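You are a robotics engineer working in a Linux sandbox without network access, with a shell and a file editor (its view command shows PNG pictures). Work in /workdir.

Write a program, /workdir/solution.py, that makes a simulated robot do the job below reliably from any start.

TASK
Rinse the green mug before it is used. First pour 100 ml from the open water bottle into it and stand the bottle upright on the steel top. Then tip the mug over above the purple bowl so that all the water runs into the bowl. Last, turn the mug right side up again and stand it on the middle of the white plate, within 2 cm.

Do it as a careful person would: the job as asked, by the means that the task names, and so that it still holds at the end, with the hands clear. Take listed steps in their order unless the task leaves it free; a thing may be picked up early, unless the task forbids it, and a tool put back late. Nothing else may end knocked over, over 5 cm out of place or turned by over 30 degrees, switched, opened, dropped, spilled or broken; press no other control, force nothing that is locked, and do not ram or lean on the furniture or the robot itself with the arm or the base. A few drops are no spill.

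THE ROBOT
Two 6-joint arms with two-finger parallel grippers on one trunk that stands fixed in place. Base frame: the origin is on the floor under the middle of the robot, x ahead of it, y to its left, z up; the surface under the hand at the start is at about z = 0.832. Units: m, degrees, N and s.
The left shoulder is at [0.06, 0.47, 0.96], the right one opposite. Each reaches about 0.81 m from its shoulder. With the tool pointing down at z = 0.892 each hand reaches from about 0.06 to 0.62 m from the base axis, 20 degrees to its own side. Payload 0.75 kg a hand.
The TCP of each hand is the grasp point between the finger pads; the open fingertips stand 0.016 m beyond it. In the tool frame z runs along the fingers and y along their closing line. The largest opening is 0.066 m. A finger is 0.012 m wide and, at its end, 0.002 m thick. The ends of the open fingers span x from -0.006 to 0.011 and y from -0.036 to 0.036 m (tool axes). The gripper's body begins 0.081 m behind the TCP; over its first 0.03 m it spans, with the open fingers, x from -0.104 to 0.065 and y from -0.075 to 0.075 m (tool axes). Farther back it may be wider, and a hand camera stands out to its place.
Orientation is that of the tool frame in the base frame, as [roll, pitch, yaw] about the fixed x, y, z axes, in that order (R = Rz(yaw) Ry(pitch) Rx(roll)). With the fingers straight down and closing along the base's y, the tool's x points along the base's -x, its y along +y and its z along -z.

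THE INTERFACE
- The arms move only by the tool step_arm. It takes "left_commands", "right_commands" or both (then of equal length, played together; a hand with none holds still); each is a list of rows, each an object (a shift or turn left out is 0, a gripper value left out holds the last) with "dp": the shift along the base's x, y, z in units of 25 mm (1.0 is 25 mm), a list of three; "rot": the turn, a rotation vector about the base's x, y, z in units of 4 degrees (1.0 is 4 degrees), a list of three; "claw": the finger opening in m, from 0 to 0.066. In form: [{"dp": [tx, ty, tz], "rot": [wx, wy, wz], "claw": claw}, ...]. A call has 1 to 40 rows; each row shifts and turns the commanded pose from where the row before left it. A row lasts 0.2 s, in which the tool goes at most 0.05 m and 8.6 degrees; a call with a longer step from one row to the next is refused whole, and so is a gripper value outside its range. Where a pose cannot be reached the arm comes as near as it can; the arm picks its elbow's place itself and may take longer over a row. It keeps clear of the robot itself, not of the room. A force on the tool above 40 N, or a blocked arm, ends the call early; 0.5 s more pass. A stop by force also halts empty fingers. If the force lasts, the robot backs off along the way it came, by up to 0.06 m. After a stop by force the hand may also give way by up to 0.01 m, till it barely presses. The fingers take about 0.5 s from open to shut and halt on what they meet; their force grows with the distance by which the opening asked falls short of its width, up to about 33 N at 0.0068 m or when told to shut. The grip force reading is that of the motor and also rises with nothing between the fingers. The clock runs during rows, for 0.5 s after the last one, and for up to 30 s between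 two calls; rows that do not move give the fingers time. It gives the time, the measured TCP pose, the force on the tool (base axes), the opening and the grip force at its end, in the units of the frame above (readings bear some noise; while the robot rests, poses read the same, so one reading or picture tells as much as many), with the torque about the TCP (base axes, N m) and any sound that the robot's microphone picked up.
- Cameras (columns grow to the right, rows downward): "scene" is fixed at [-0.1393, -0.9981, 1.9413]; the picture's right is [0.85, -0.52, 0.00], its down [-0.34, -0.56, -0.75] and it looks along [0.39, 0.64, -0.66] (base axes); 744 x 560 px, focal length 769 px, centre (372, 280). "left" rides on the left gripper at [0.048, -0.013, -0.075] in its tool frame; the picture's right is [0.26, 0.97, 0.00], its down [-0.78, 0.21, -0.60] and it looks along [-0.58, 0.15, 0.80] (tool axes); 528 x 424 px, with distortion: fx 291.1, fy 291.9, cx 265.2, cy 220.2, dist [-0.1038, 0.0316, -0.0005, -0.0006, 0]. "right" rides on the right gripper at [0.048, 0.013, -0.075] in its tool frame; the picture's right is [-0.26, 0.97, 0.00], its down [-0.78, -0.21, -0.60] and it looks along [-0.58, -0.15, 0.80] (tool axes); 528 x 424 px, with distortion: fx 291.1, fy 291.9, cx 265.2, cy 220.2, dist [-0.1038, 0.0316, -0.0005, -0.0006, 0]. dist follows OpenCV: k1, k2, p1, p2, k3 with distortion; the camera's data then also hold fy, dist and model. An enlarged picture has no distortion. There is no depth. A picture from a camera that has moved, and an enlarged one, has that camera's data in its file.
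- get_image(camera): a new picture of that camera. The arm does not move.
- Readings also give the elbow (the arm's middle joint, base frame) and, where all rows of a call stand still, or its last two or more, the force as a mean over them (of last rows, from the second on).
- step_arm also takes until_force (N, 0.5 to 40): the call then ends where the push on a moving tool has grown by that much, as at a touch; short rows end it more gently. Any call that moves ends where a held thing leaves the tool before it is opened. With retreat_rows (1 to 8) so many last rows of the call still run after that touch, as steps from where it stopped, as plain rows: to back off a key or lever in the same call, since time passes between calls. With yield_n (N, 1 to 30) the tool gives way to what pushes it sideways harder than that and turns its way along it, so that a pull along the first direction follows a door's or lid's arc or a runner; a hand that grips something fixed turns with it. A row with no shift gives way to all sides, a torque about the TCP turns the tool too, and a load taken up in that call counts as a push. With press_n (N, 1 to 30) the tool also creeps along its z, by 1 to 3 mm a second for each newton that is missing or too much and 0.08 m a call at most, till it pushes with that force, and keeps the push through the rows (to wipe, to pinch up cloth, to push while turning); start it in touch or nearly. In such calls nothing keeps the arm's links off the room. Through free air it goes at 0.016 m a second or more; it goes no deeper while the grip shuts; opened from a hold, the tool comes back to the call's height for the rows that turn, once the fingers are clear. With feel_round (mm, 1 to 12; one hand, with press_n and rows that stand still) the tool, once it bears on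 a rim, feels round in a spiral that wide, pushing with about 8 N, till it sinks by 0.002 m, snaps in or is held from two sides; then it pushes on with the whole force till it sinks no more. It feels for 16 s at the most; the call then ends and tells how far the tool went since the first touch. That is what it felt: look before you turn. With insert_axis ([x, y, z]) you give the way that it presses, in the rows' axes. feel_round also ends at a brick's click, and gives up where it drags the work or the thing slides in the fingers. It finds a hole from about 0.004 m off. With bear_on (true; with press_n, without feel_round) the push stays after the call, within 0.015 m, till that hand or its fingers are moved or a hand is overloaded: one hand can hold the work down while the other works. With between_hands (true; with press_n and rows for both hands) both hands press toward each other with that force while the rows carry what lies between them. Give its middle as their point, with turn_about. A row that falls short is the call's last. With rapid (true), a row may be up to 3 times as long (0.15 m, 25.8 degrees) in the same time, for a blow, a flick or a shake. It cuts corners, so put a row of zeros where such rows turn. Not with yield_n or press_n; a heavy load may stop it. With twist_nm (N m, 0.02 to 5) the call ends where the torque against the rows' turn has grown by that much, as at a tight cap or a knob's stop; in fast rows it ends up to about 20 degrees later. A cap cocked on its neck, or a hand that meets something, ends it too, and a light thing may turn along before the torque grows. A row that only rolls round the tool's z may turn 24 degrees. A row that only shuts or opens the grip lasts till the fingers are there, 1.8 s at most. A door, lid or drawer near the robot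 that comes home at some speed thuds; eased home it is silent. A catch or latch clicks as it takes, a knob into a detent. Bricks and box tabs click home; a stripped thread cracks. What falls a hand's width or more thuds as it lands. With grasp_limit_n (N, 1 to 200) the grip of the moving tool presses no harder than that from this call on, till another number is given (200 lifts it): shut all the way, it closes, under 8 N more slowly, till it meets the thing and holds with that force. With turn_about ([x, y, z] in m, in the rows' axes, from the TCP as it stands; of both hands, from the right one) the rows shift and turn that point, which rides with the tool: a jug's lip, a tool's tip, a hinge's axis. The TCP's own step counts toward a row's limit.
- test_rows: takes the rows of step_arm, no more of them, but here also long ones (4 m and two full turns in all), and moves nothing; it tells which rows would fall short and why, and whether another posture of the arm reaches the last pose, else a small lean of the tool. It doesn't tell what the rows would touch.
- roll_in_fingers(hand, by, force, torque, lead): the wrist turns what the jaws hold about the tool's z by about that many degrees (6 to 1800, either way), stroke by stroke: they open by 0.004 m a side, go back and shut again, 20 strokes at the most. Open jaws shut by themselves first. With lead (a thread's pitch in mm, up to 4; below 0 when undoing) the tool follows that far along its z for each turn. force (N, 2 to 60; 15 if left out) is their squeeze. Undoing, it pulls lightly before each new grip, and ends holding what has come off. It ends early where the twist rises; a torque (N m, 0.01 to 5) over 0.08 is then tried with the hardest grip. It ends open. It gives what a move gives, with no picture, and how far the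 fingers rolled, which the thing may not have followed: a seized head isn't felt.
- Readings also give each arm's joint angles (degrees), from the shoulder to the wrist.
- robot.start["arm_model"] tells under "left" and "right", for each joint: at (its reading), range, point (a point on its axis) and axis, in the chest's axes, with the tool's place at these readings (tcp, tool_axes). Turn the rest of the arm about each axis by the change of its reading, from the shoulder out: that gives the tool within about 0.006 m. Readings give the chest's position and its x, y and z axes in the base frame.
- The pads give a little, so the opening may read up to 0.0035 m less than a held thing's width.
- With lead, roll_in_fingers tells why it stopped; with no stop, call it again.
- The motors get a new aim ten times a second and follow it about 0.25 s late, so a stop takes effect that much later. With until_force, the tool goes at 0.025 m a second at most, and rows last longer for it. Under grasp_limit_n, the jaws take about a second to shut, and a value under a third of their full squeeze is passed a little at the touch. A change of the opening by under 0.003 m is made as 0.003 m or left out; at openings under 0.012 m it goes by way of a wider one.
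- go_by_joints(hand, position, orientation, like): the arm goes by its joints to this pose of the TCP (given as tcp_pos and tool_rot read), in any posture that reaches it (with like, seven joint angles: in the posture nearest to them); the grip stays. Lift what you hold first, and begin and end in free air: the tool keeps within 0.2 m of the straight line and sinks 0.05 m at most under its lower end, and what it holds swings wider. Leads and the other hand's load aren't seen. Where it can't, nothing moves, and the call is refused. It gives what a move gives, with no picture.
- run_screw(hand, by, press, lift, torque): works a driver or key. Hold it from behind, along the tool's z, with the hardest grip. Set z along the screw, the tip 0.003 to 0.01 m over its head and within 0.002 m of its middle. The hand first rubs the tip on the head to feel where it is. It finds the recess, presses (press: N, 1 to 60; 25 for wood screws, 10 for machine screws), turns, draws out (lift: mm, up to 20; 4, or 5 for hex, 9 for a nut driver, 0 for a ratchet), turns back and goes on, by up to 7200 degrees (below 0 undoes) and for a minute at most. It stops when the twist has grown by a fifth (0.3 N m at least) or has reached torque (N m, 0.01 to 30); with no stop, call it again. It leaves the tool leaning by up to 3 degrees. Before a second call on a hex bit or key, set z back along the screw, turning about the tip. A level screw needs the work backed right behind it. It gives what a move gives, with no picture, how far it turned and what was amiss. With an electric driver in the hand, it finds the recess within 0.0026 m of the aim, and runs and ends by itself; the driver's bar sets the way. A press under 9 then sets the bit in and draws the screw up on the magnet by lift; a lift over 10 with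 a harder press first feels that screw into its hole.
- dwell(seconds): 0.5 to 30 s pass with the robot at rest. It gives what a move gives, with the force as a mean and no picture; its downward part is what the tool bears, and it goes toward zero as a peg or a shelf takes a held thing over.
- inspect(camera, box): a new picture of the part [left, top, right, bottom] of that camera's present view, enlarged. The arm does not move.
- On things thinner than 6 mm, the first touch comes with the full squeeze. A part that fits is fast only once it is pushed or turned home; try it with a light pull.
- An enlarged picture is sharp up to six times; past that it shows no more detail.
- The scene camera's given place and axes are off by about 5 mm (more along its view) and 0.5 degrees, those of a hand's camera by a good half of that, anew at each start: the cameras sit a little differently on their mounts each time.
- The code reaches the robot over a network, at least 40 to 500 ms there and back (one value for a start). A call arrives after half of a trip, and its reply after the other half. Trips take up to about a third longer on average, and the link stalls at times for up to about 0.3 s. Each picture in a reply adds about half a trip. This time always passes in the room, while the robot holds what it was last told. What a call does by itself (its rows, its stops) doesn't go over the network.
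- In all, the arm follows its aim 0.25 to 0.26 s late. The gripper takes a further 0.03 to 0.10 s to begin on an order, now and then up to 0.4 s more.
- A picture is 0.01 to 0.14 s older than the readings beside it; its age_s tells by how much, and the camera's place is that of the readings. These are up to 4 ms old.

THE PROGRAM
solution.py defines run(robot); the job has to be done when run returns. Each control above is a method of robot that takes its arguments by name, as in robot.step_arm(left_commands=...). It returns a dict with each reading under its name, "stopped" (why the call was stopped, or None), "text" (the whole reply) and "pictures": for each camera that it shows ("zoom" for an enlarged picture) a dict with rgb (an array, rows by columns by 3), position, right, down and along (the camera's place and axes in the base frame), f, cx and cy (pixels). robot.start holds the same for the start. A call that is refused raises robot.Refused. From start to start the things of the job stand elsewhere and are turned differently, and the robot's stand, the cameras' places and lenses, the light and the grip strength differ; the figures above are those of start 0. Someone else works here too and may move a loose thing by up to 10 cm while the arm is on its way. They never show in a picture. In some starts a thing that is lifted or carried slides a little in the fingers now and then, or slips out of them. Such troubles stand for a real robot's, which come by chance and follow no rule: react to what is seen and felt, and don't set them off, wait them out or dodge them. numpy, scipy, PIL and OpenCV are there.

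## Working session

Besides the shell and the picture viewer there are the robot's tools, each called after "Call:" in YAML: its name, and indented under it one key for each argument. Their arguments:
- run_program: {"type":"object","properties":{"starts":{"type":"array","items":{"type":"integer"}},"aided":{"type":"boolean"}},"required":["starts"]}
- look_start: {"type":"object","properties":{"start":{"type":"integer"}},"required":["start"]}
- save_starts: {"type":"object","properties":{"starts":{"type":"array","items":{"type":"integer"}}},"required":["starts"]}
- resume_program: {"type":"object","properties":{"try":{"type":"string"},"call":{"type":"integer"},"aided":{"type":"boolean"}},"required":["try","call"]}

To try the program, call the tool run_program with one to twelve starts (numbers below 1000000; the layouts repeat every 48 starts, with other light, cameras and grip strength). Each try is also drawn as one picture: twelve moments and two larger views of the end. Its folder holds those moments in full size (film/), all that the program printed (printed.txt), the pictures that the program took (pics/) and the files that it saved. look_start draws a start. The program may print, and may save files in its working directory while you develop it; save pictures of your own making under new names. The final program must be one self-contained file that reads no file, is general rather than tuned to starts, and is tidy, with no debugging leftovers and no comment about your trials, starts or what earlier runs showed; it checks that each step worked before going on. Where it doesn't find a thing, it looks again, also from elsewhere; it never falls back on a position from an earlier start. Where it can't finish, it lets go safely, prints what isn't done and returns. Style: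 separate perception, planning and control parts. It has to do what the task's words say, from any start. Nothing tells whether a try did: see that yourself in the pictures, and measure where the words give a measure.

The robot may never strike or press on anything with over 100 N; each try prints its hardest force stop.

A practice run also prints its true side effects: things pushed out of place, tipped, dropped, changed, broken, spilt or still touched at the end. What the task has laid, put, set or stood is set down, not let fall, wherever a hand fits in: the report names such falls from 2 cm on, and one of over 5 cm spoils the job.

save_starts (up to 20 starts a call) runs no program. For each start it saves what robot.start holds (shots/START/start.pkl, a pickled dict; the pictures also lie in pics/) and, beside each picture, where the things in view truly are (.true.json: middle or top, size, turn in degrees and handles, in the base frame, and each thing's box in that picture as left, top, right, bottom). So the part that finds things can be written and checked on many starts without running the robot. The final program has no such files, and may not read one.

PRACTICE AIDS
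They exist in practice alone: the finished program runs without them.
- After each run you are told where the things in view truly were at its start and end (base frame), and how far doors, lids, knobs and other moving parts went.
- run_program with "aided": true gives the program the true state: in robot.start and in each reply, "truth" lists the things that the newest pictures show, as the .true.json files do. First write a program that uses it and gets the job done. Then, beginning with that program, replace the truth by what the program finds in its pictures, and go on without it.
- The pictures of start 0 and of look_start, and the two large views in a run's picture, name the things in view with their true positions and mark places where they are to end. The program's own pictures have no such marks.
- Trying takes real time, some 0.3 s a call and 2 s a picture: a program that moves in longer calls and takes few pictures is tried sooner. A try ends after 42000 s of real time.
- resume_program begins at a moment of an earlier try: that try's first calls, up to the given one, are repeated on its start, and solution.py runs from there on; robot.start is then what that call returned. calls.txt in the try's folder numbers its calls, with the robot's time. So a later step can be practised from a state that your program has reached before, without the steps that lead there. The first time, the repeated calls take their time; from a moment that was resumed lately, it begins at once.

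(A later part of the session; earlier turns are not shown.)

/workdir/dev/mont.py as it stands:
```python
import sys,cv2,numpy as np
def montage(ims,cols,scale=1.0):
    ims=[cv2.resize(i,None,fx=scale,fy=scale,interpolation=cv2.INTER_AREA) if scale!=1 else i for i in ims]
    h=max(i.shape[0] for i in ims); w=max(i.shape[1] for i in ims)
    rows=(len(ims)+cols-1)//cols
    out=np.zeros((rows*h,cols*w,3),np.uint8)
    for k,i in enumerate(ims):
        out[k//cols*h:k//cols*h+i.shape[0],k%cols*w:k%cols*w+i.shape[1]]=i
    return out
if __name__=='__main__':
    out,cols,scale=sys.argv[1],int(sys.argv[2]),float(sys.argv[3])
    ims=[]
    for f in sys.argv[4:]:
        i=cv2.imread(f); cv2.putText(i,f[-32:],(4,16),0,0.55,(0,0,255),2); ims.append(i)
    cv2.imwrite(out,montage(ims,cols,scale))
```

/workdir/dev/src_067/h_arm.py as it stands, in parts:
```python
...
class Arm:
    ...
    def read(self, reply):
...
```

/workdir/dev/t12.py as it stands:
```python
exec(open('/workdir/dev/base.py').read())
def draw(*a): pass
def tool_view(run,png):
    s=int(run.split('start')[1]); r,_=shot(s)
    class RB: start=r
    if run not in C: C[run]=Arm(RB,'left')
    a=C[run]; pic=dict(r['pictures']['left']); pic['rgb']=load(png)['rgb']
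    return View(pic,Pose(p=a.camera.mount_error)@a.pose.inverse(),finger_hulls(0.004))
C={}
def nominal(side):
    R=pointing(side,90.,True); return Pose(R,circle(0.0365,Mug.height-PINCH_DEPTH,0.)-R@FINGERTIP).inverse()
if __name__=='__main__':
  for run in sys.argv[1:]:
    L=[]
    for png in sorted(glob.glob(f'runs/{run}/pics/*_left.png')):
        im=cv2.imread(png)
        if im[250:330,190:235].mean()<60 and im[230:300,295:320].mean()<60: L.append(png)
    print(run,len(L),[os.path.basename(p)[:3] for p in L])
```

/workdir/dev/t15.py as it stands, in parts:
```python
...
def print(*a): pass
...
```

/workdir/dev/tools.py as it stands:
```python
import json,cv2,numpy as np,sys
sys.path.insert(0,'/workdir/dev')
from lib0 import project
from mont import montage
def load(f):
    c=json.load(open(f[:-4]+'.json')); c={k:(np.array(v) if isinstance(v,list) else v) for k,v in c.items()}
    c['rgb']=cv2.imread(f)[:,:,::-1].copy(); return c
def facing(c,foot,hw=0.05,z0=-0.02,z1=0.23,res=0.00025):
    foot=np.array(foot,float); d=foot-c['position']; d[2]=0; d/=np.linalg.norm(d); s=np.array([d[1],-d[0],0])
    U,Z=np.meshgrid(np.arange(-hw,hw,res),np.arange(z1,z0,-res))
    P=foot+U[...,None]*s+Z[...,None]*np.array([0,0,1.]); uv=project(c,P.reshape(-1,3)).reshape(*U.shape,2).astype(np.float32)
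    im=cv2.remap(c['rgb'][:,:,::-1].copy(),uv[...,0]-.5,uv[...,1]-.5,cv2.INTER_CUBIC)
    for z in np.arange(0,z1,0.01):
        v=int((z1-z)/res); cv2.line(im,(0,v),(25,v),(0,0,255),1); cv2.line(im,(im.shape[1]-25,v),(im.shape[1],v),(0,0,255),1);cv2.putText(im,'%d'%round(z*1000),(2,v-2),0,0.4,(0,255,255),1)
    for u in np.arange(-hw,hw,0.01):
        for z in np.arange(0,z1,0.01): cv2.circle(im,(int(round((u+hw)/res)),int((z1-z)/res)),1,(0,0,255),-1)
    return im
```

```bash
cd /workdir; awk '/@@ took/{f=1} f' runs/068_start48/log.txt | grep -v "sight\|stage\|settled\|plan" | cut -c1-190 | head -70
```

```text
@@ took -157 96 0.0048 [-13.  -4.   6.] lean 3
    track mug carry 147 err [-1.  2. -3.] tilt 4 3 at [0.244, 0.103, 0.912] w 0.0038
  held [0.48, 0.48, 0.49, 0.25] 0.49 [-0.1  0.2  0.7] [0.  0.  5.5]
    slide mug 5.4
    track mug carry 156 err [ 9. -1. -9.] tilt 22 20 at [0.49, 0.262, 1.09] w 0.0036
@@ bowl [24. -7. -1.] 2.8 ('err rad/tan/z', [37.0, 3.0, -4.0], 22, 'lever', 0.475)
  held [0.47, 0.46, 0.45, 0.45] 0.47 [-0.  -0.1  2.7] [ -0.1   0.  -14.8]
    slide mug 14.8
@@ brim 0.048 [-0.   0.8 -0.   0.2  0.9 -0.7] ('err rad/tan/z', [31.0, 2.0, 10.0], 50, 'lever', 0.585)
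  held [0.61, 0.61, 0.61, 0.13] 0.61 [-0.1  0.1  2.8] [0. 0. 0.]
Trouble while trying to empty the mug into the bowl: the mug has slid or the bowl was moved
  held [0.57, 0.38, 0.39, 0.38] 0.57 [-0.1  0.1  2. ] [0.  0.  2.1]
    track mug carry 183 err [ -3.   1. -16.] tilt 3 1 at [0.224, 0.121, 0.935] w 0.0036
  held [0.61, 0.6, 0.6, 0.53] 0.61 [-0.1  0.1  2.7] [ 0.   0.  -0.8]
    track mug hover 185 err [ -4.   1. -19.] tilt 2 0 at [0.234, 0.112, 0.906] w 0.0038
    touch left 39 33/1.0(10) 26/1.1(12) 22/1.1(14) 18/1.8(11) 14/2.9(13) 13/8.3(16) end [ 0.7  2.7 13.2]
    track mug down 191 err [ -4.   1. -19.] tilt 1 0 at [0.241, 0.099, 0.88] w 0.0036
    handle score 0.97
  gripped 0.0038
    track mug grip 223 err [ 3.  3. -3.] tilt 0 2 at [0.241, 0.1, 0.88] w 0.0038
@@ took -148 96 0.0038 [-13.  -4.   6.] lean 2
    track mug carry 226 err [ 3.  3. -4.] tilt 1 2 at [0.241, 0.103, 0.913] w 0.0038
  held [0.57, 0.57, 0.61, 0.61] 0.61 [-0.1  0.2  0. ] [0.  0.  0.7]
    slide mug 0.6
@@ stop left stopped in row 23 (left hand): [-5.7  4.8 -7.4] [ 42.   9.  63.  -9. 102. -21.] 0.545 232.9
Trouble while trying to empty the mug into the bowl: the left arm was stopped: stopped in row 23 (left hand): the held thing left the tool; the commanded pose is now the measured one
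    handle score 0.95
  gripped 0.0048
    track mug grip 273 err [ 2.  1. -1.] tilt 0 2 at [0.39, 0.242, 0.88] w 0.0048
@@ took 63 96 0.0048 [-10.  -8.   4.] lean 2
    track mug carry 275 err [ 1.  2. -3.] tilt 1 3 at [0.388, 0.245, 0.913] w 0.0048
  held [0.46, 0.46, 0.46, 0.46] 0.46 [ 0.1 -0.   1.3] [ 0.  -0.   3.2]
    slide mug 3.3
    track mug carry 289 err [ 2. -3. -8.] tilt 21 20 at [0.489, 0.228, 1.101] w 0.0048
@@ bowl [17. -3.  0.] 2.4 ('err rad/tan/z', [29.0, -2.0, -3.0], 21, 'lever', 0.471)
  held [0.46, 0.46, 0.23, 0.18] 0.46 [ 0.1 -0.   1.5] [ 0.  -0.   1.4]
    slide mug 1.6
@@ brim 0.048 [-0.2  0.5  0.2 -0.3  0.3  0.1] ('err rad/tan/z', [31.0, -5.0, -0.0], 50, 'lever', 0.596)
  held [0.46, 0.46, 0.46, 0.46] 0.46 [0.  0.  0.8] [ 0.  -0.   3.4]
@@ tipped [ 0.3  0.4 -0.4  0.4 -0.1 -0.6] ('err rad/tan/z', [31.0, -15.0, 9.0], 150, 'lever', 0.577)
  held [0.46, 0.46, 0.46, 0.46] 0.46 [-0.   0.1  1.1] [0.  0.  2.9]
    force left [ 25.8 -12.9   3.9] [ 27.  29.  51.  -0.  97. -89.] 0.569 [-1.  -0.7] 328.1
  held [0.39, 0.1, 0.19, 0.16] 0.39 [ 0.1 -0.1  0. ] [-0.  -0.   7.3]
    track mug carry 340 err [  2.  -3. -11.] tilt 16 16 at [0.361, -0.1, 0.937] w 0.0043
  held [0.46, 0.46, 0.46, 0.46] 0.46 [0.1 0.  2. ] [ 0. -0.  3.]
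  over plate [-11.2  23.   44. ]
    track mug carry 344 err [ 1. -3. -7.] tilt 18 19 at [0.366, -0.111, 0.934] w 0.0043
  held [0.43, 0.43, 0.43, 0.43] 0.43 [ 0.1 -0.   0.7] [-0.  -0.   4.7]
  over plate [-6.2 11.3 39.8]
    track mug carry 347 err [ 1. -3. -8.] tilt 18 19 at [0.366, -0.109, 0.923] w 0.0043
    track mug hover 349 err [ 1. -3. -9.] tilt 19 20 at [0.367, -0.111, 0.936] w 0.0043
    force left [-12.9  26.4  -5.4] [64. 50. 44. -0. 68. 96.] 0.582 [1.  0.7] 357.2
    force left [-12.6  28.5  -5.7] [64. 51. 42. -1. 67. 96.] 0.584 [1. 1.] 359.6
    force left [-13.1  27.   -3. ] [64. 52. 42. -0. 67. 96.] 0.584 [1.  0.7] 360.6
    force left [-13.2  26.8  -1.1] [64. 52. 42.  0. 66. 96.] 0.584 [1.  0.7] 361.4
    touch left 42 32/1.4(20) 32/2.1(5) 28/1.7(6) 22/1.5(8) 18/1.8(8) 13/1.2(2) 5/1.2(30) 4/1.6(12) -1/1.0(32) -4/3.1(30) -5/4.9(30) end [ 0.  -3.9 -4.7]
    track mug down 361 err [ 1. -3. -8.] tilt 19 20 at [0.37, -0.124, 0.89] w 0.0043
  held [0.46, 0.46, 0.43, 0.43] 0.46 [ 0.1 -0.   1.5] [ 0.  -0.   3.7]
  over plate [-1.6 -3.2 -2.7]
@@ off 17.5 drift rad/tan [ 3.5 -2.5 -1. ] axis [ -3. -17.   6.] 54
Trouble while trying to stand the mug on the plate: the mug stands 18 mm off the plate's middle
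    handle score 0.84
  gripped 0.0038
    track mug grip 425 err [-3. -7. -5.] tilt 26 26 at [0.376, -0.147, 0.891] w 0.0038
@@ took 67 -96 0.0038 [-1. -4.  4.] lean 26
    track mug carry 428 err [-4. -6. -6.] tilt 31 31 at [0.373, -0.142, 0.942] w 0.0038
  held [0.39, 0.39, 0.39, 0.02] 0.39 [-0.  -0.  -0.5] [-0.   0.  -3.9]
  held [0.39, 0.39, 0.43, 0.03] 0.43 [-0.  -0.  -1.4] [-0.   0.  -4.4]
    track mug carry 437 err [-2. -3. -1.] tilt 19 18 at [0.373, -0.096, 0.958] w 0.0036
  held [0.39, 0.39, 0.06, 0.04] 0.39 [0.  0.  0.5] [ 0.  -0.  -0.4]
```

View /workdir/runs/068_start23/film.png

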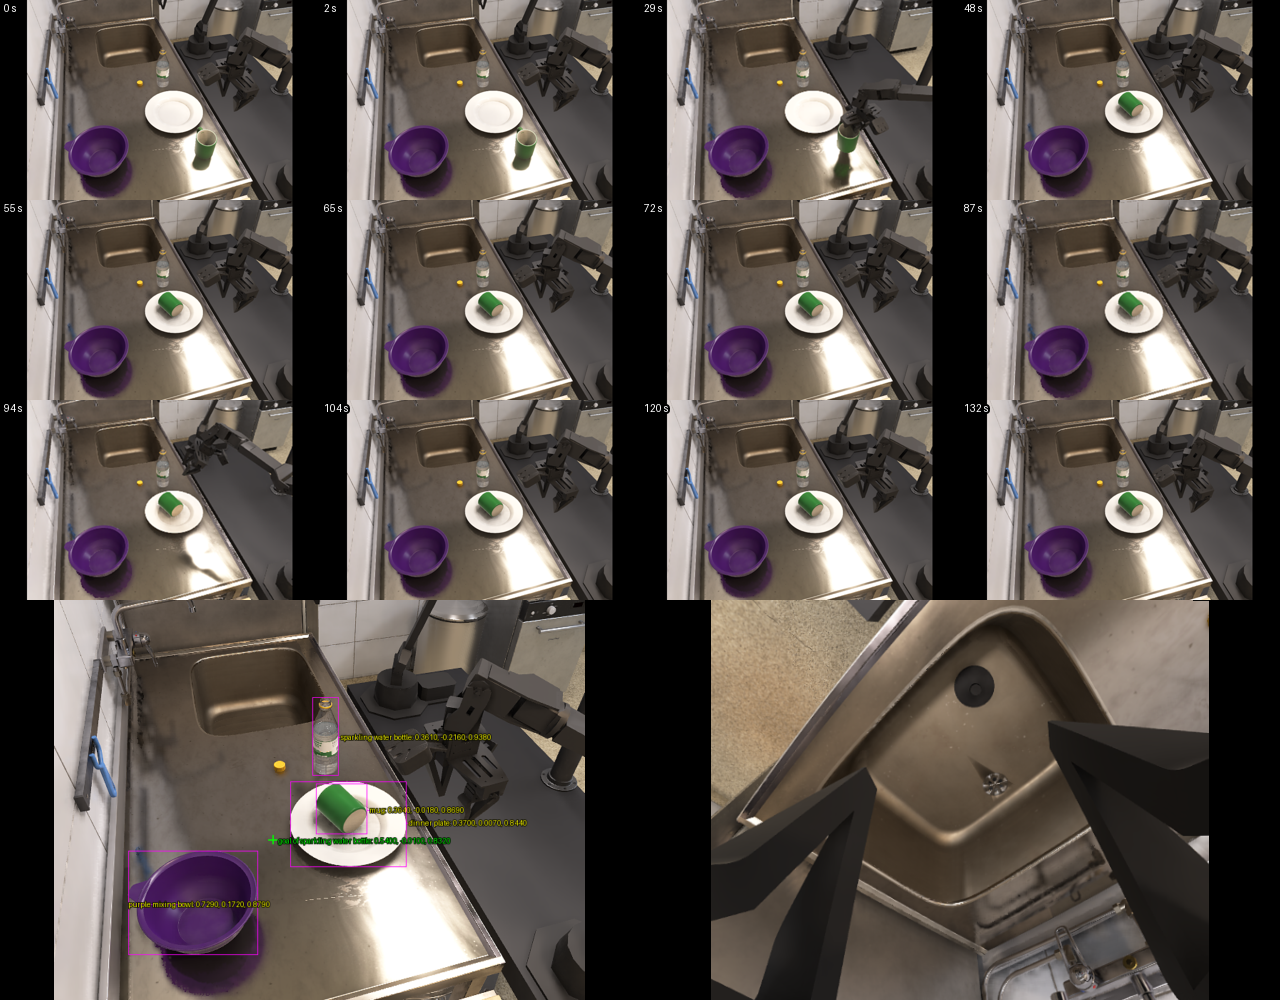

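```bash
cd /workdir; grep -l "left the tool" runs/*/log.txt runs/*/printed.txt 2>/dev/null | cut -d/ -f2 | sort -u | tr '\n' ' '; echo; for d in runs/05[89]* runs/06*; do if [ -f $d/log.txt ] && grep -q "track mug" $d/log.txt; then echo -n "$(basename $d): "; grep -E "track mug|left the tool" $d/log.txt | sed 's/\[ */[ /g; s/\]/ ]/g' | awk '{if($1!="track"){printf "LOST ";} else if($3=="grip"){printf "| G(%s) %s ",$NF,$9; last=$9} else if ($4!="unseen") { if (($9-last)>3||(last-$9)>3) {printf "%s(%s) ",$9,$NF; last=$9}}}'; echo; fi; done | cut -c1-220
```

```text
016_start7 030_start8 031_start8 036_start15 037_start15 057_start19 057_start29 058_start15 068_start23 068_start48 
058_start15: | G(0.0051) -2. | G(0.0037) -5. -34.(0.0034) -0.(0.0034) | G(0.0044) -4. LOST 
058_start19: | G(0.005) 1. -3.(0.0048) | G(0.0039) 1. 5.(0.0039) 
058_start21: | G(0.0048) -7. | G(0.0041) -7. -3.(0.0041) -15.(0.0033) | G(0.0033) -6. -13.(0.0033) -17.(0.0033) 
058_start23: | G(0.005) -3. 
058_start28: | G(0.0049) -5. 
058_start29: | G(0.0042) -4. 1.(0.0042) | G(0.0046) 0. -19.(0.0046) -2.(0.0038) -16.(0.0038) 2.(0.0038) | G(0.0049) 1. -16.(0.0046) 1.(0.0035) 
061_start13: | G(0.0053) -2. 6.(0.0053) 11.(0.0053) | G(0.0053) -4. 5.(0.005) 19.(0.005) | G(0.0036) -4. 4.(0.0037) 17.(0.0037) 23.(0.0037) 
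061_start14: | G(0.0051) -4. 8.(0.005) 13.(0.005) | G(0.0043) -3. 9.(0.0042) | G(0.0051) -5. 4.(0.0051) 10.(0.0051) 23.(0.005) 
061_start21: | G(0.0048) -8. 4.(0.0048) 12.(0.0048) | G(0.0044) -7. 10.(0.0044) 19.(0.0033) 15.(0.0033) | G(0.0048) -1. 3.(0.0037) 14.(0.0037) 23.(0.0037) 19.(0.0037) 
061_start23: | G(0.005) -2. 11.(0.005) 16.(0.005) 20.(0.005) | G(0.005) -4. 9.(0.005) 17.(0.0042) | G(0.0055) -0. 7.(0.0055) 2.(0.005) 17.(0.005) 
061_start28: | G(0.0049) -5. -36.(0.0047) -9.(0.0047) | G(0.0052) 2. 11.(0.0049) 17.(0.0036) | G(0.0036) -6. 3.(0.0036) 7.(0.0036) 13.(0.0036) 
061_start29: | G(0.0046) -3. 10.(0.0046) 15.(0.0046) | G(0.0049) 0. 8.(0.0049) 21.(0.0042) 
061_start42: | G(0.0048) -5. 8.(0.0047) 2.(0.0043) 15.(0.0043) | G(0.0047) -4. 5.(0.0046) -3.(0.0042) 7.(0.0035) | G(0.0036) -4. 15.(0.0036) -0.(0.0036) 4.(0.0035) 
066_start0: | G(0.0051) -5. -11.(0.0047) | G(0.0043) -2. -27.(0.0035) -10.(0.0035) -14.(0.0035) 
066_start13: | G(0.0054) -4. 
066_start14: | G(0.0051) -3. -9.(0.005) | G(0.0035) -2. -7.(0.0035) -2.(0.0035) 
066_start21: | G(0.0044) -6. | G(0.0041) -9. -13.(0.0033) -9.(0.0033) -18.(0.0033) -11.(0.0033) | G(0.0052) -7. 
066_start28: | G(0.0047) -5. -13.(0.0044) | G(0.0047) -23. -5.(0.0047) -16.(0.0034) -8.(0.0034) 
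066_start42: | G(0.0046) -6. 
066_start9: | G(0.005) -3. | G(0.004) -2. -8.(0.0038) -3.(0.0038) | G(0.0037) -4. 
067_start13: | G(0.0053) -3. | G(0.0046) -0. -9.(0.0043) 
067_start14: | G(0.004) -6. 
067_start28: | G(0.0049) -6. -13.(0.0047) | G(0.0049) -5. -23.(0.0034) -10.(0.0034) 
067_start42: | G(0.0049) -5. -14.(0.0043) 
068_start23: | G(0.0052) -3. -18.(0.005) LOST 
068_start48: | G(0.0048) -3. -9.(0.0036) -16.(0.0036) | G(0.0038) -3. LOST | G(0.0048) -1. -8.(0.0048) | G(0.0038) -5. -1.(0.0036) -5.(0.0036) 
068_start63: | G(0.0052) -1. -5.(0.005) | G(0.0037) -2. 5.(0.0037) -6.(0.0036) -2.(0.0036) 
068_start77: | G(0.005) -6. -0.(0.0049) | G(0.0046) 4. -7.(0.0045) -2.(0.0036) | G(0.005) 5. 
```

```bash
cd /workdir; grep -n "def handle_grasp" -A22 dev/src_057/g_plan.py | head -70; head -c 2500 dev/p14.py; echo ......; head -c 1800 dev/p16.py; ls runs | grep -E "^05[5-9]|^060" | tr '\n' ' '
```

```text
94:def handle_grasp(pitch):
95-    """Tool pose, in the mug's frame, with the fingers flat on the flanks of the handle's upper arm
96-    and their ends against the wall below it. The steeper they are, the better that braces the mug."""
97-    R = pointing(180.0, pitch, camera_above=True)
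98-    out, up = (np.interp(pitch, [45.0, 55.0, 70.0, 90.0], values)
99-               for values in ([0.038, 0.0378, 0.0378, 0.0565], [0.054, 0.049, 0.049, 0.042]))
100-    return Pose(R, [out, 0.0, up] - R @ FINGER_CORNERS[1])
101-
102-
103-def handle_approach(linkage, mug, pitch):
104-    """Two tool poses that show rim and handle, one above the handle, and one just short of the grasp."""
105-    grasp, sight = handle_grasp(pitch), pointing(180.0, pitch + 22.0, camera_above=True)[:, 2]
106-    looks = [Pose(grasp.R, [0.015, 0.0, 0.09] - distance * sight - grasp.R @ (linkage.camera * [1, 0, 1]))
107-             for distance in (0.185, 0.145)]
108-    return [mug @ tool for tool in (*looks, grasp.shifted([0.018, 0.0, 0.035]), grasp.shifted([0.003, 0.0, 0.0]))]
109-
110-
111-def way_off_handle(mug, in_hand):
112-    """Tool poses that take the open fingers off the handle and to where the whole mug shows."""
113-    return [mug @ in_hand.inverse().shifted(shift) for shift in ([0.018, 0.0, 0.03], [0.04, 0.0, 0.11])]
114-
115-
116-def carry_path(tool, goal, lift):
CASES=[(.044,200.),(.044,13.),(.056,200.),(.056,13.)]*2
def run(robot):
    global PINCH_DEPTH
    job=Job(robot); w=job.work; h=job.mug; arm=h.arm
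    T={t['name'].split()[-1]:t for t in robot.start['truth']}
    w.things.update({S:standing(T[S.name]['centre']) for S in(Bowl,Plate,Bottle) if S.name in T})
    del robot.start['truth']
    def tr():
        for c in('scene','left'):
            t=truth_of(robot,camera=c).get('mug')
            if t: return t
    def note(tag):
        t=tr(); d=(arm.pose.p[2]-t['centre'][2])*1e3
        if not o: d0[:]=[d]
        o.append('%s%.0f:%.0f/%d'%(tag,arm.time,d-d0[0],t.get('tilt') or 0)+('' if o and w0[0]==arm.width else '(w%.1f)'%(arm.width*1e3))); w0[:]=[arm.width]
        if d-d0[0]>28: raise Trouble('far')
    h.measure_hold=lambda:0; d0=[]; w0=[]
    for PINCH_DEPTH,h.SQUEEZE in CASES:
        t=tr(); o=[]
        if t.get('tilt',0)>15: break
        w.things[Mug]=standing(np.array(t['centre'])-.019*heading(t['yaw']),t['yaw'])
        try:
            h.take(*first_good(mug_take_options(h.linkage,h.room(),w.things[Mug]),'take'))
        except Trouble as e:
            print('@@',e); h.let_go(); continue
        p0=arm.pose; up=p0.shifted(.055*UP)
        try:
            note('g'); arm.move(up,step=.008); note('L')
            for k in range(2): arm.rest(2.); note('r')
            for k in range(3):
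                arm.move(up.shifted([.08,0,0.02]),up,step=.015); note('m')
            arm.move(up.shifted([0,0,0.1]),up,step=.015); note('u')
        except Trouble as e: o.append(str(e)[-95:-45] or 'far')
        print('@@',PINCH_DEPTH,h.SQUEEZE,*o)
        try:
            t=tr()
            if t['centre'][2]>.884: arm.move(arm.pose.shifted((.879-t['centre'][2])*UP),step=.006)
        except Trouble as e: print('@@',e)
        h.let_go()
......
def run(robot):
    a=Arm(robot,'left'); L=a.linkage
    for q0 in ([20.,10,70,0,80,0],[20.,20,45,0,90,0]):
        q0=np.array(q0); a.swing([q0]); cmd=q0.copy()
        for j,seq in ((1,[1,1,1,1,-1,-1,-1,-1,-1,-1,-1,1,1]),(2,[-.5]*4+[.5]*8+[-.5]*3)):
            out=[]
            for d in seq:
                cmd[j]+=d; a.send([L.tool(cmd)])
                if a.stopped: cmd=a.joints.copy(); out.append('STOP')
                out.append('%.2f:%.2f/%.1f'%(a.joints[j]-q0[j],a.lead[j],torques(a)[j]))
            print('@@',j,*out)
        a.rest(3); print('@@ rest',torques(a).round(1),a.joints-q0)
055_start15 056_start16 057_start15 057_start19 057_start20 057_start21 057_start22 057_start23 057_start24 057_start25 057_start26 057_start27 057_start28 057_start29 058_start15 058_start19 058_start21 058_start23 058_start28 058_start29 059_start15 059_start19 059_start20 059_start23 059_start28 059_start29 060_start15 060_start21 060_start29 
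```

```bash
cd /workdir; for d in runs/059*; do echo $d; grep "^@@ 0\." $d/log.txt | cut -c1-230; done; grep -B6 -A2 "left the tool" runs/058_start15/log.txt | cut -c1-200 | head -30
```

```text
runs/059_start15
@@ 0.044 200.0 g14:0/0(w5.1) L17:1/2 r20:2/2(w4.8) r23:2/2 m26:2/1 m30:2/2 m33:1/1 u37:4/2
@@ 0.044 13.0 g60:0/0(w4.4) L63:41/12(w4.8) far
@@ 0.056 200.0 g85:0/0(w5.1) L88:1/1 r90:2/1 r94:2/1 m97:1/1 m100:3/3(w4.8) m104:2/3 u108:3/3
@@ 0.056 13.0 g131:0/2(w5.4) L134:2/3(w5.1) r137:2/3 r140:2/3 m143:1/2 m147:2/2 m150:1/2 u154:2/2
@@ 0.044 200.0 g177:0/0(w3.7) L179:1/1(w3.4) r182:1/1 r185:1/1 m189:24/5(w3.7) m192:24/6 m196:24/6 u200:24/5
@@ 0.044 13.0 g223:0/0(w5.4) L226:1/1 r229:1/1 r232:1/1 m235:1/1 m239:1/1 m242:1/1 u246:1/1
@@ 0.056 200.0 g270:0/6(w4.4) L272:1/4(w4.1) r275:1/4 r278:1/4 m282:1/5 m285:1/5 m289:1/5 u293:1/5
@@ 0.056 13.0 g316:0/3(w5.4) L319:2/3(w5.1) r322:2/3 r325:2/3 m328:1/2 m331:2/2 m335:2/0(w4.1) u339:9/2(w3.7)
runs/059_start19
@@ 0.044 200.0 g10:0/0(w5.0) L12:2/2 r15:3/3 r18:3/3 m21:2/2 m24:2/2 m28:2/2 u31:5/3(w4.8)
@@ 0.056 200.0 g58:0/0(w4.8) L60:1/2 r63:2/2 r66:2/2 m69:1/1 m72:0/2 m76:1/1 u79:1/2
@@ 0.056 13.0 g100:0/1(w4.5) L102:1/4(w3.9) r104:1/4 r107:1/4 m110:0/3 m114:-0/3 m117:1/3 u120:0/3
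@@ 0.044 200.0 g139:0/2(w4.5) L141:1/1 r144:2/1 r147:2/1 m150:2/4(w4.2) m153:3/4 m156:3/4 u160:2/4
@@ 0.044 13.0 g181:0/0(w5.0) L183:2/2 r186:2/2 r188:2/2 m192:1/2 m195:1/1 m198:1/2 u202:1/1
@@ 0.056 200.0 g220:0/1(w5.0) L223:1/2 r225:1/2 r228:1/2 m231:1/2 m234:-0/1 m238:1/2 u241:1/2
@@ 0.056 13.0 g263:0/2(w4.5) L265:2/4(w4.2) r268:2/4 r271:2/4 m274:1/3 m277:0/4 m280:1/4 u284:2/4
runs/059_start20
@@ 0.044 200.0 g10:0/0(w4.4) L12:17/4(w4.0) r15:17/4 r17:17/4 m20:17/4 m24:16/3 m26:17/4 u30:21/3(w3.6)
@@ 0.056 200.0 g55:0/1(w5.2) L57:1/2 r60:1/2 r62:1/2 m66:1/1(w5.0) m69:0/1 m72:1/1 u75:1/1
@@ 0.056 13.0 g95:0/0(w5.6) L97:2/3 r99:2/3 r102:2/3 m105:3/3 m108:2/3 m111:2/3 u115:2/2
@@ 0.044 200.0 g133:0/0(w4.6) L135:2/3(w4.4) r138:2/3 r141:2/3 m144:2/2 m147:2/2 m150:1/2 u153:6/4(w3.6)
@@ 0.044 13.0 g173:0/0(w4.0) L175:2/2 r177:2/2 r180:2/2 m183:5/4(w3.6) m186:4/4 m189:9/4 u193:10/4
@@ 0.056 200.0 g211:0/1(w3.8) L214:1/2(w3.6) r216:1/2 r219:1/2 m222:7/4 m225:6/4 m228:7/4 u231:13/4
@@ 0.056 13.0 g251:0/0(w4.0) L253:2/1 r255:1/1 r258:1/1 m261:1/1 m264:1/2(w3.8) m267:1/3 u270:1/2
runs/059_start23
@@ 0.044 200.0 g12:0/0(w4.9) L14:2/2 r17:2/2 r20:2/2 m23:1/1 m26:0/1 m29:1/1 u33:1/1
@@ 0.044 13.0 g56:0/0(w4.1) L58:0/1 r60:1/1 r63:1/1 m66:-0/1 m69:0/0 m72:2/2(w3.9) u76:3/4(w3.8)
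@@ 0.056 200.0 g94:0/0(w3.6) L96:1/2 r99:2/2 r102:2/2 m105:0/1 m108:1/1 m111:1/0 u114:1/0
@@ 0.044 200.0 g140:0/0(w5.0) L142:1/2 r145:1/2 r148:1/2 m151:1/1 m154:1/1 m157:1/1 u160:3/1(w4.6)
@@ 0.044 13.0 g182:0/0(w3.8) L184:1/1 r187:1/1 r190:1/2 m193:1/0 m196:1/1 m199:1/0 u203:0/0
@@ 0.056 200.0 g220:0/0(w3.8) L223:1/1 r225:1/1 r228:1/1 m231:-0/0 m234:-1/0 m238:-0/0 u241:0/0
@@ 0.056 13.0 g263:0/0(w4.1) L265:0/2 r267:0/2 r270:0/2 m273:0/1 m276:0/1 m280:0/1 u283:-1/1
runs/059_start28
@@ 0.044 200.0 g17:0/0(w3.6) L20:1/1 r23:1/1 r26:1/1 m30:0/1 m34:1/0 m38:2/0 u42:8/3
@@ 0.044 13.0 g72:0/1(w4.2) L75:1/4(w3.9) r78:2/4 r82:2/4 m86:10/3(w3.6) m89:9/3 m93:9/3 u98:10/3
@@ 0.056 200.0 g123:0/0(w4.7) L126:2/2 r130:3/2 r133:3/2 m137:2/1 m141:2/2 m145:2/1 u149:3/3(w3.6)
@@ 0.044 200.0 g186:0/0(w5.2) L189:3/2(w4.9) r192:3/2 r196:3/2  in row 6 (left hand): the held thing left the too
@@ 0.044 13.0 g223:0/0(w3.9) L226:18/4(w3.6) r229:18/4 r232:18/4 m236:18/2 m240:18/3 m244:17/3 u248:18/2
@@ 0.056 200.0 g274:0/0(w4.7) L277:0/1 r281:0/1 r284:0/1 m288:-0/0 m292:1/0 m296:0/0 u300:1/3(w3.9)
@@ 0.056 13.0 g327:0/0(w5.2) L330:2/2 r334:2/2 r337:2/2 m341:2/1 m345:2/1 m349:2/2 u353:2/1
runs/059_start29
@@ 0.044 200.0 g14:0/0(w3.8) L16:48/13(w9.8) far
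@@ 0.044 13.0 g38:0/0(w4.2)  in row 7 (left hand): the held thing left the too
@@ 0.056 200.0 g64:0/6(w5.3) L66:2/10(w4.9) r69:3/10 r72:3/10 m75:2/9 m79:2/9 m82:3/9 u86:2/8
@@ 0.044 200.0 g116:0/0(w4.6) L118:2/3 r121:2/3 r124:2/3 m127:2/2 m130:1/2 m134:2/2 u138:2/3(w3.8)
@@ 0.044 13.0 g161:0/0(w5.3) L163:3/4 r166:4/4 r169:4/4 m172:2/3 m176:2/3 m179:2/4 u183:3/3
@@ 0.056 200.0 g204:0/0(w3.5) L206:-1/2 r209:0/2 r212:0/2 m216:1/1 m219:1/3 m222:7/4 u226:17/4
@@ took -72 96 0.0044 [-14.  16.  13.]
    track mug carry 160 err [ 2. -5. -4.] tilt 1 4 z 0.918 w 0.0044
  held [0.25, 0.25, 0.3, 0.29, 0.29, 0.02] 0.3 [ 0.8 -1.3  3.5] [-0.9  1.  -3.7]
  sight scene bowl 0 0.92 0.86 fit [0.6856 0.1782 0.8439] 0.4 0.87 0.8
    slide mug 0.0
    plan tip the mug over the bowl 0.77
Trouble while trying to empty the mug into the bowl: the left arm was stopped: stopped in row 7 (left hand): the held thing left the tool; the commanded pose is now the measured one
Not done: empty the mug into the bowl; stand the mug on the plate
```

```bash
cd /workdir; for r in 057_start19 057_start29 057_start15; do echo $r; grep -E "track mug|left the tool|Trouble|gripped" runs/$r/log.txt | cut -c1-170 | head -24; done; python3 - <<'E'
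import json,glob
print(open(glob.glob('/workdir/shots/0/pics/*scene*.true.json')[0]).read()[:1800])
E
```

```text
057_start19
  gripped 0.0081
  gripped 0.0582
  gripped 0.0084
Trouble while trying to empty the mug into the bowl: the left arm was stopped: stopped in row 13 (left hand): the held thing left the tool; the commanded pose is now the 
Trouble while trying to look around: the mug was not found
057_start29
  gripped 0.0084
Trouble while trying to pour 100 ml into the mug: found no way to take the bottle
  gripped 0.0084
  gripped 0.0584
Trouble while trying to pour 100 ml into the mug: the right arm was stopped: stopped in row 9 (right hand): the held thing left the tool; the commanded pose is now the me
Trouble while trying to look around: the mug was not found
Trouble while trying to look around: the mug was not found
Trouble while trying to look around: the mug was not found
057_start15
  gripped 0.0082
  gripped 0.0581
{"time_s": 0.0, "things": [{"name": "sparkling water bottle", "centre": [0.446, -0.427, 0.938], "size": [0.064, 0.064, 0.213], "yaw": -70.0, "tilt": 0, "foot_top_z": [0.832, 1.045], "box": [466, 372, 511, 475]}, {"name": "mug", "centre": [0.251, 0.098, 0.879], "size": [0.116, 0.078, 0.095], "yaw": -90.0, "tilt": 0, "foot_top_z": [0.832, 0.927], "handles": [[0.251, 0.044, 0.887]], "box": [223, 268, 265, 327]}, {"name": "steel draining top", "top": [0.54, -0.06, 0.832], "size": [0.76, 0.62], "yaw": -90.0}, {"name": "purple mixing bowl", "centre": [0.662, 0.16, 0.879], "size": [0.24, 0.216, 0.095], "yaw": 158.0, "tilt": 0, "foot_top_z": [0.832, 0.927], "box": [350, 180, 457, 254]}, {"name": "dinner plate", "centre": [0.37, -0.137, 0.844], "size": [0.27, 0.266, 0.025], "yaw": -90.0, "tilt": 0, "foot_top_z": [0.832, 0.857], "box": [296, 313, 430,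 418]}, {"name": "lid", "centre": [0.48, -0.3, 0.838], "size": [0.032, 0.032, 0.013], "yaw": -90.0, "tilt": 0, "foot_top_z": [0.832, 0.845], "box": [447, 393, 465, 410]}]}
```

```bash
cd /workdir; ls runs/068_start48/*held* | head -12 | tr '\n' ' '; python3 dev/mont.py /tmp/m124.jpg 3 0.9 $(ls runs/068_start48/*held* | head -6); cat dev/t13.py
```

```text
runs/068_start48/d021_held.jpg runs/068_start48/d024_held.jpg runs/068_start48/d028_held.jpg runs/068_start48/d031_held.jpg runs/068_start48/d032_held.jpg runs/068_start48/d042_held.jpg runs/068_start48/d056_held.jpg runs/068_start48/d059_held.jpg runs/068_start48/d061_held.jpg runs/068_start48/d062_held.jpg runs/068_start48/d064_held.jpg runs/068_start48/d065_held.jpg exec(open('/workdir/dev/t12.py').read().split("if __name__")[0])
G={13:[(25,61,96),(86,137,96),(170,219,96)],14:[(25,58,-96),(78,139,96),(181,258,96)],21:[(25,58,96),(77,167,96),(207,246,96)],23:[(25,63,96),(93,145,96),(182,268,96)],28:[(30,57,-96),(82,152,96),(195,224,96)],29:[(29,61,96),(115,175,96)],42:[(81,151,96),(184,270,96)]}
import builtins
def print(*a): pass
for s,gs in G.items():
  run='061_start%d'%s
  for a,b,side in gs:
    rim=None; out=[]; nom=nominal(np.sign(side)*90.)
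    for png in sorted(glob.glob(f'runs/{run}/pics/*_left.png')):
        k=int(os.path.basename(png)[:3]); im=cv2.imread(png)
        if not(a<=k<=b and im[250:330,190:235].mean()<60 and im[230:300,295:320].mean()<60): continue
        v=tool_view(run,png)
        if rim is None:
            rim=gripped_rim(v,Pose(),nom); out.append('ref%s%s'%(((rim@nom.inverse()).p*1e3).round().astype(int),to_rotvec(rim.R@nom.R.T).round().astype(int)))
        m=mug_slide(v,Pose(),rim); out.append('-' if m is None else '%.0f/%.0f'%(m.p[2]*1e3,m.gap(Pose())[1]))
    builtins.print(s,side,*out)
```

View /tmp/m124.jpg

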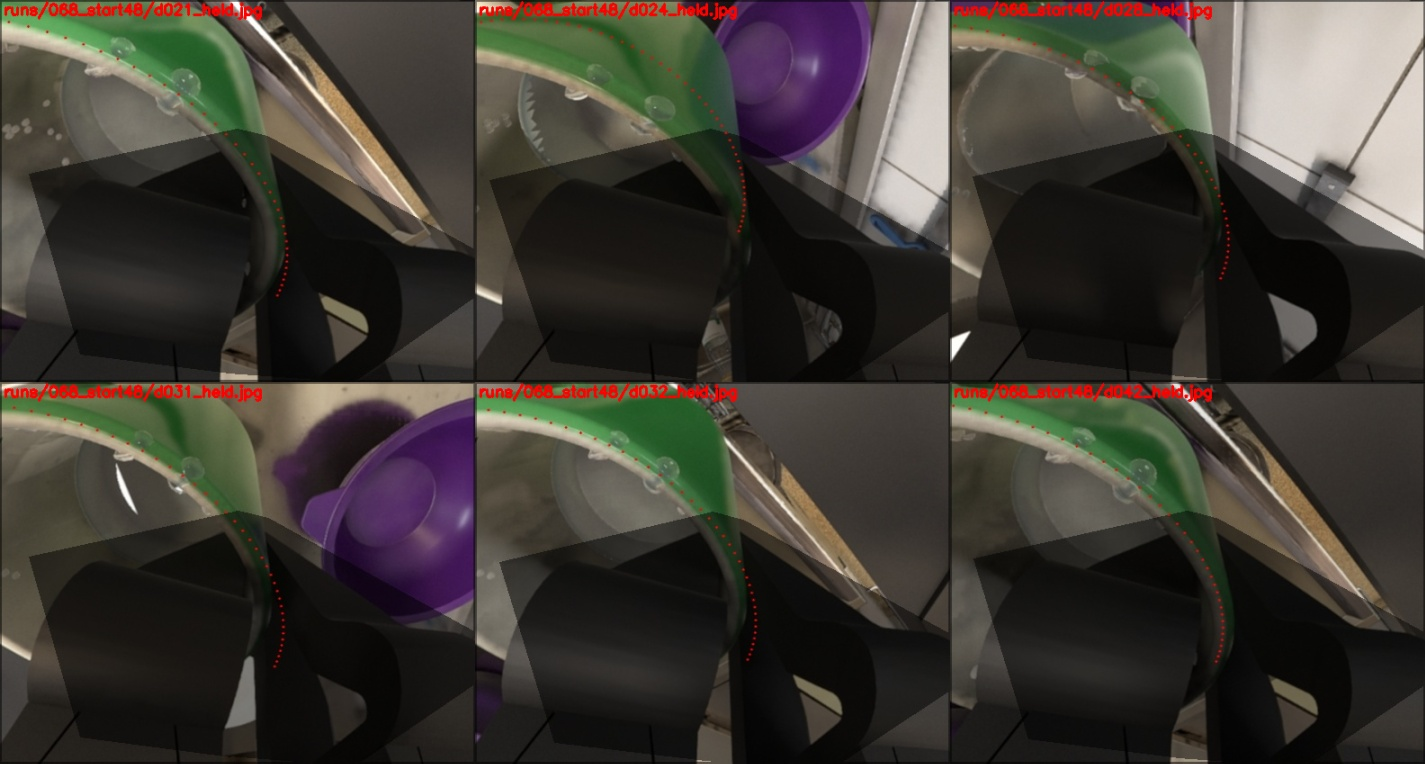

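```bash
cd /workdir; cat dev/t12.py dev/base.py; grep -E "took|held|track mug" runs/067_start28/log.txt | cut -c1-130; ls runs/067_start28/*held* | tr '\n' ' '; python3 dev/mont.py /tmp/m125.jpg 3 0.9 $(ls runs/067_start28/*held* | head -5) $(ls runs/068_start23/*held*) $(ls runs/067_start14/*held* | head -3)
```

```text
exec(open('/workdir/dev/base.py').read())
def draw(*a): pass
def tool_view(run,png):
    s=int(run.split('start')[1]); r,_=shot(s)
    class RB: start=r
    if run not in C: C[run]=Arm(RB,'left')
    a=C[run]; pic=dict(r['pictures']['left']); pic['rgb']=load(png)['rgb']
    return View(pic,Pose(p=a.camera.mount_error)@a.pose.inverse(),finger_hulls(0.004))
C={}
def nominal(side):
    R=pointing(side,90.,True); return Pose(R,circle(0.0365,Mug.height-PINCH_DEPTH,0.)-R@FINGERTIP).inverse()
if __name__=='__main__':
  for run in sys.argv[1:]:
    L=[]
    for png in sorted(glob.glob(f'runs/{run}/pics/*_left.png')):
        im=cv2.imread(png)
        if im[250:330,190:235].mean()<60 and im[230:300,295:320].mean()<60: L.append(png)
    print(run,len(L),[os.path.basename(p)[:3] for p in L])
import sys,pickle,json,glob,time,os; sys.path.insert(0,'/workdir/dev')
for f in sorted(glob.glob('/workdir/src/*.py')): exec(compile(open(f).read(),f,'exec'))
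from tools import load,montage,facing
np.set_printoptions(precision=3,suppress=True,linewidth=200)
def shot(s):
    r=pickle.load(open(f'/workdir/shots/{s}/start.pkl','rb')); T={}
    for c in('scene','left','right'):
        for t in json.load(open(f'/workdir/shots/{s}/pics/000_{c}.true.json'))['things']: T[t['name'].split()[-1]]=t
    return r,T
    track mug grip 38 err [-1.  2. -6.] tilt 1 4 at [0.272, 0.318, 0.88] w 0.0049
@@ took -104 -96 0.0049 [-10.  -9.   7.] lean 4
    track mug carry 42 err [ 0.  3. -7.] tilt 2 3 at [0.272, 0.32, 0.94] w 0.0049
  held [0.43, 0.43, 0.24, 0.24] 0.43 [ 0.   0.  -0.3] [0.  0.  1.9]
    track mug carry 55 err [  3.   0. -13.] tilt 14 11 at [0.494, 0.03, 0.933] w 0.0047
  held [0.36, 0.36, 0.0, 0.0] 0.36 [ 0.1  0.1 -1.8] [ 0.  -0.   3.1]
    track mug hover 57 err [  5.   0. -14.] tilt 15 12 at [0.501, 0.026, 0.916] w 0.0047
    track mug down 70 err [  4.  -0. -13.] tilt 16 13 at [0.509, 0.019, 0.883] w 0.0047
    track mug grip 256 err [ 1.  1. -5.] tilt 16 15 at [0.519, 0.011, 0.885] w 0.0049
@@ took -81 96 0.0049 [-10.  -4.   8.] lean 15
    track mug carry 260 err [ 1.  1. -8.] tilt 17 17 at [0.514, 0.013, 0.911] w 0.0049
  held [0.63, 0.63, 0.63, 0.63] 0.63 [-0.  -0.   1.3] [-0.   0.  -2.5]
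    track mug carry 274 err [ 8. -0. -5.] tilt 22 21 at [0.471, 0.339, 1.112] w 0.0042
  held [0.64, 0.64, 0.64, 0.64] 0.64 [-0.2 -0.   1.4] [-0.   0.1 -1.4]
  held [0.64, 0.64, 0.64, 0.64] 0.64 [-0.2 -0.   0.9] [-0.   0.1  0. ]
  held [0.5, 0.08, 0.06, 0.08] 0.5 [ 0.3 -0.2  6.2] [-0.1 -0.1  2.5]
  held [0.46, 0.45, 0.07, 0.08] 0.46 [ 0.  -0.1  3.3] [-0. -0.  8.]
    track mug carry 336 err [  1.   6. -23.] tilt 2 0 at [0.283, 0.093, 0.931] w 0.0034
  held [0.71, 0.71, 0.71, 0.71] 0.71 [-0.2 -0.1  2.6] [-0.   0.1 -3.9]
    track mug carry 341 err [  1.   7. -10.] tilt 3 0 at [0.305, 0.093, 0.93] w 0.0034
  held [0.75, 0.75, 0.75, 0.75] 0.75 [-0.2 -0.1  3.1] [-0.   0.1 -4.3]
    track mug carry 346 err [  1.   6. -10.] tilt 2 0 at [0.305, 0.092, 0.927] w 0.0034
    track mug hover 346 err [  1.   6. -10.] tilt 2 0 at [0.305, 0.092, 0.927] w 0.0034
    track mug down 358 err [  1.   6. -10.] tilt 2 0 at [0.312, 0.079, 0.888] w 0.0034
  held [0.75, 0.75, 0.75, 0.75] 0.75 [-0.2 -0.1  2.6] [-0.   0.1 -5. ]
runs/067_start28/d010_held.jpg runs/067_start28/d013_held.jpg runs/067_start28/d027_held.jpg runs/067_start28/d030_held.jpg runs/067_start28/d032_held.jpg runs/067_start28/d033_held.jpg runs/067_start28/d035_held.jpg runs/067_start28/d036_held.jpg runs/067_start28/d039_held.jpg runs/067_start28/d042_held.jpg 
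```

View /tmp/m125.jpg

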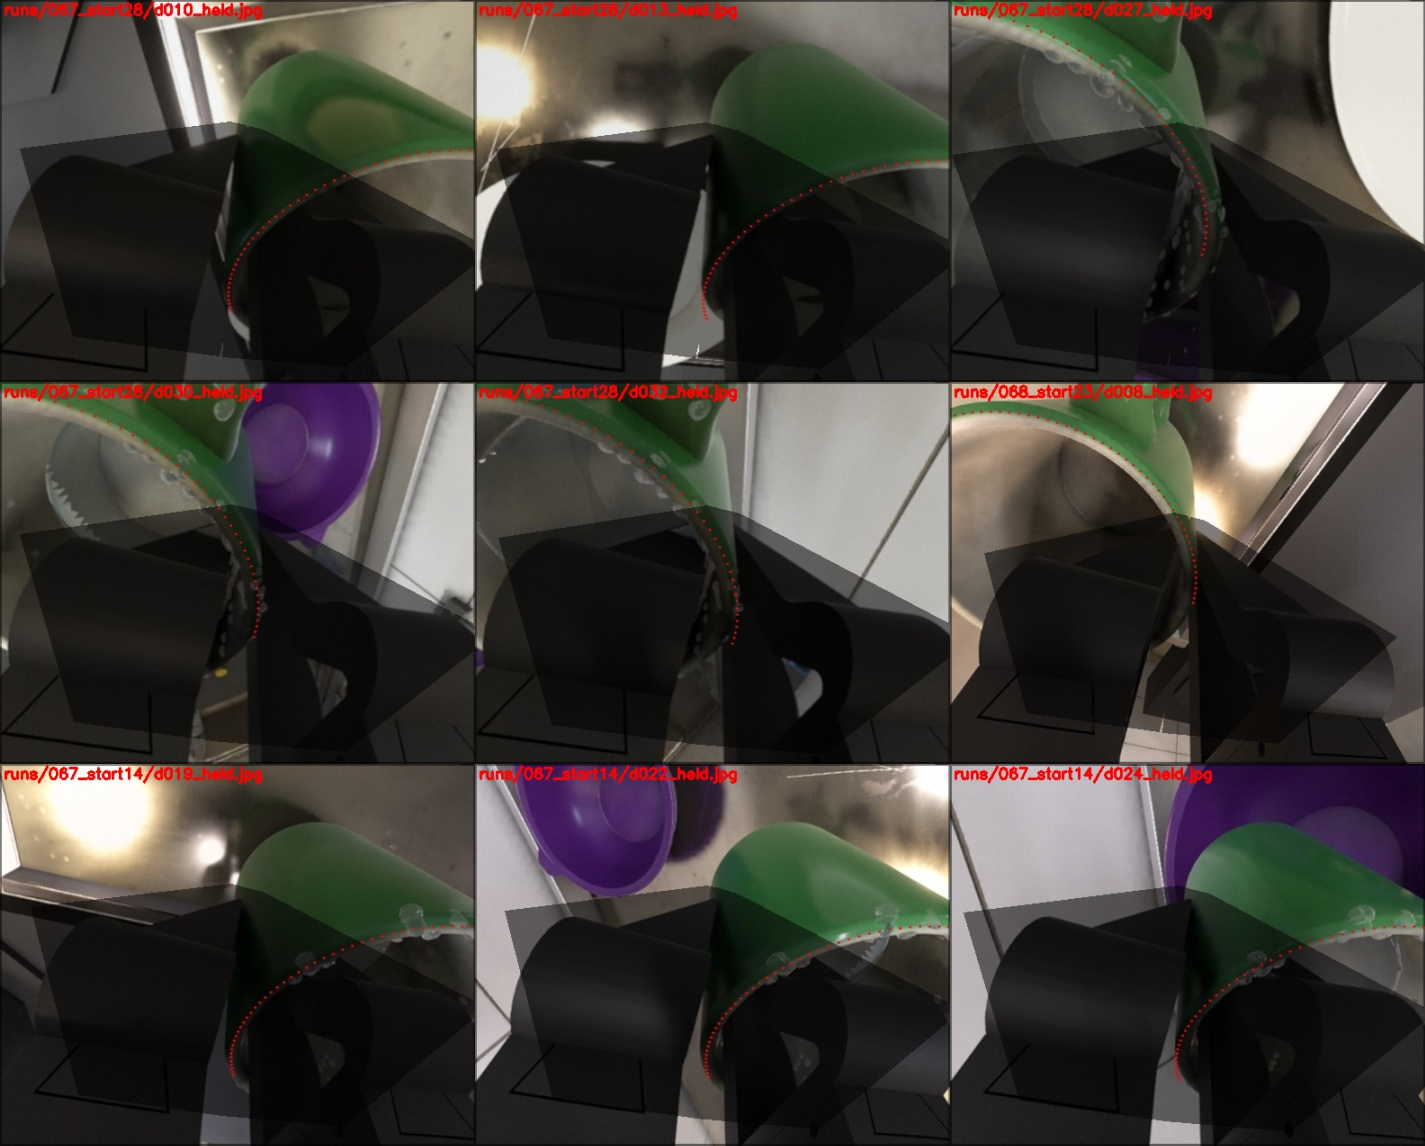

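```bash
cd /workdir; ls runs/068_start48/pics | head -12; ls runs/068_start48/pics | sed 's/^[0-9]*_//' | sort | uniq -c; cat runs/068_start48/pics/000_left.json; echo; f=$(ls runs/068_start48/pics/*_left.json | sed -n 9p); cat $f; cat dev/tools.py | head -20; cat dev/mont.py
```

```text
000_left.json
000_left.png
000_right.json
000_right.png
000_scene.json
000_scene.png
001_scene.json
001_scene.png
002_zoom.json
002_zoom.png
003_scene.json
003_scene.png
     72 left.json
     72 left.png
     42 right.json
     42 right.png
     47 scene.json
     47 scene.png
    126 zoom.json
    126 zoom.png
{"position": [0.2275, 0.0784, 1.2447], "right": [-0.2561, 0.9665, 0.0137], "down": [0.7801, 0.1984, 0.5934], "along": [0.5708, 0.1627, -0.8048], "f": 291.1, "cx": 265.2, "cy": 220.2, "fy": 291.9, "dist": [-0.1038, 0.0316, -0.0005, -0.0006, 0], "model": "radial", "age_s": 0.026}
{"position": [0.1989, 0.1152, 0.9676], "right": [-0.6977, 0.7159, 0.0261], "down": [0.6035, 0.5677, 0.5599], "along": [0.3861, 0.4065, -0.8281], "f": 291.1, "cx": 265.2, "cy": 220.2, "fy": 291.9, "dist": [-0.1038, 0.0316, -0.0005, -0.0006, 0], "model": "radial", "age_s": 0.031}import json,cv2,numpy as np,sys
sys.path.insert(0,'/workdir/dev')
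from lib0 import project
from mont import montage
def load(f):
    c=json.load(open(f[:-4]+'.json')); c={k:(np.array(v) if isinstance(v,list) else v) for k,v in c.items()}
    c['rgb']=cv2.imread(f)[:,:,::-1].copy(); return c
def facing(c,foot,hw=0.05,z0=-0.02,z1=0.23,res=0.00025):
    foot=np.array(foot,float); d=foot-c['position']; d[2]=0; d/=np.linalg.norm(d); s=np.array([d[1],-d[0],0])
    U,Z=np.meshgrid(np.arange(-hw,hw,res),np.arange(z1,z0,-res))
    P=foot+U[...,None]*s+Z[...,None]*np.array([0,0,1.]); uv=project(c,P.reshape(-1,3)).reshape(*U.shape,2).astype(np.float32)
    im=cv2.remap(c['rgb'][:,:,::-1].copy(),uv[...,0]-.5,uv[...,1]-.5,cv2.INTER_CUBIC)
    for z in np.arange(0,z1,0.01):
        v=int((z1-z)/res); cv2.line(im,(0,v),(25,v),(0,0,255),1); cv2.line(im,(im.shape[1]-25,v),(im.shape[1],v),(0,0,255),1);cv2.putText(im,'%d'%round(z*1000),(2,v-2),0,0.4,(0,255,255),1)
    for u in np.arange(-hw,hw,0.01):
        for z in np.arange(0,z1,0.01): cv2.circle(im,(int(round((u+hw)/res)),int((z1-z)/res)),1,(0,0,255),-1)
    return im
import sys,cv2,numpy as np
def montage(ims,cols,scale=1.0):
    ims=[cv2.resize(i,None,fx=scale,fy=scale,interpolation=cv2.INTER_AREA) if scale!=1 else i for i in ims]
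    h=max(i.shape[0] for i in ims); w=max(i.shape[1] for i in ims)
    rows=(len(ims)+cols-1)//cols
    out=np.zeros((rows*h,cols*w,3),np.uint8)
    for k,i in enumerate(ims):
        out[k//cols*h:k//cols*h+i.shape[0],k%cols*w:k%cols*w+i.shape[1]]=i
    return out
if __name__=='__main__':
    out,cols,scale=sys.argv[1],int(sys.argv[2]),float(sys.argv[3])
    ims=[]
    for f in sys.argv[4:]:
        i=cv2.imread(f); cv2.putText(i,f[-32:],(4,16),0,0.55,(0,0,255),2); ims.append(i)
    cv2.imwrite(out,montage(ims,cols,scale))
```

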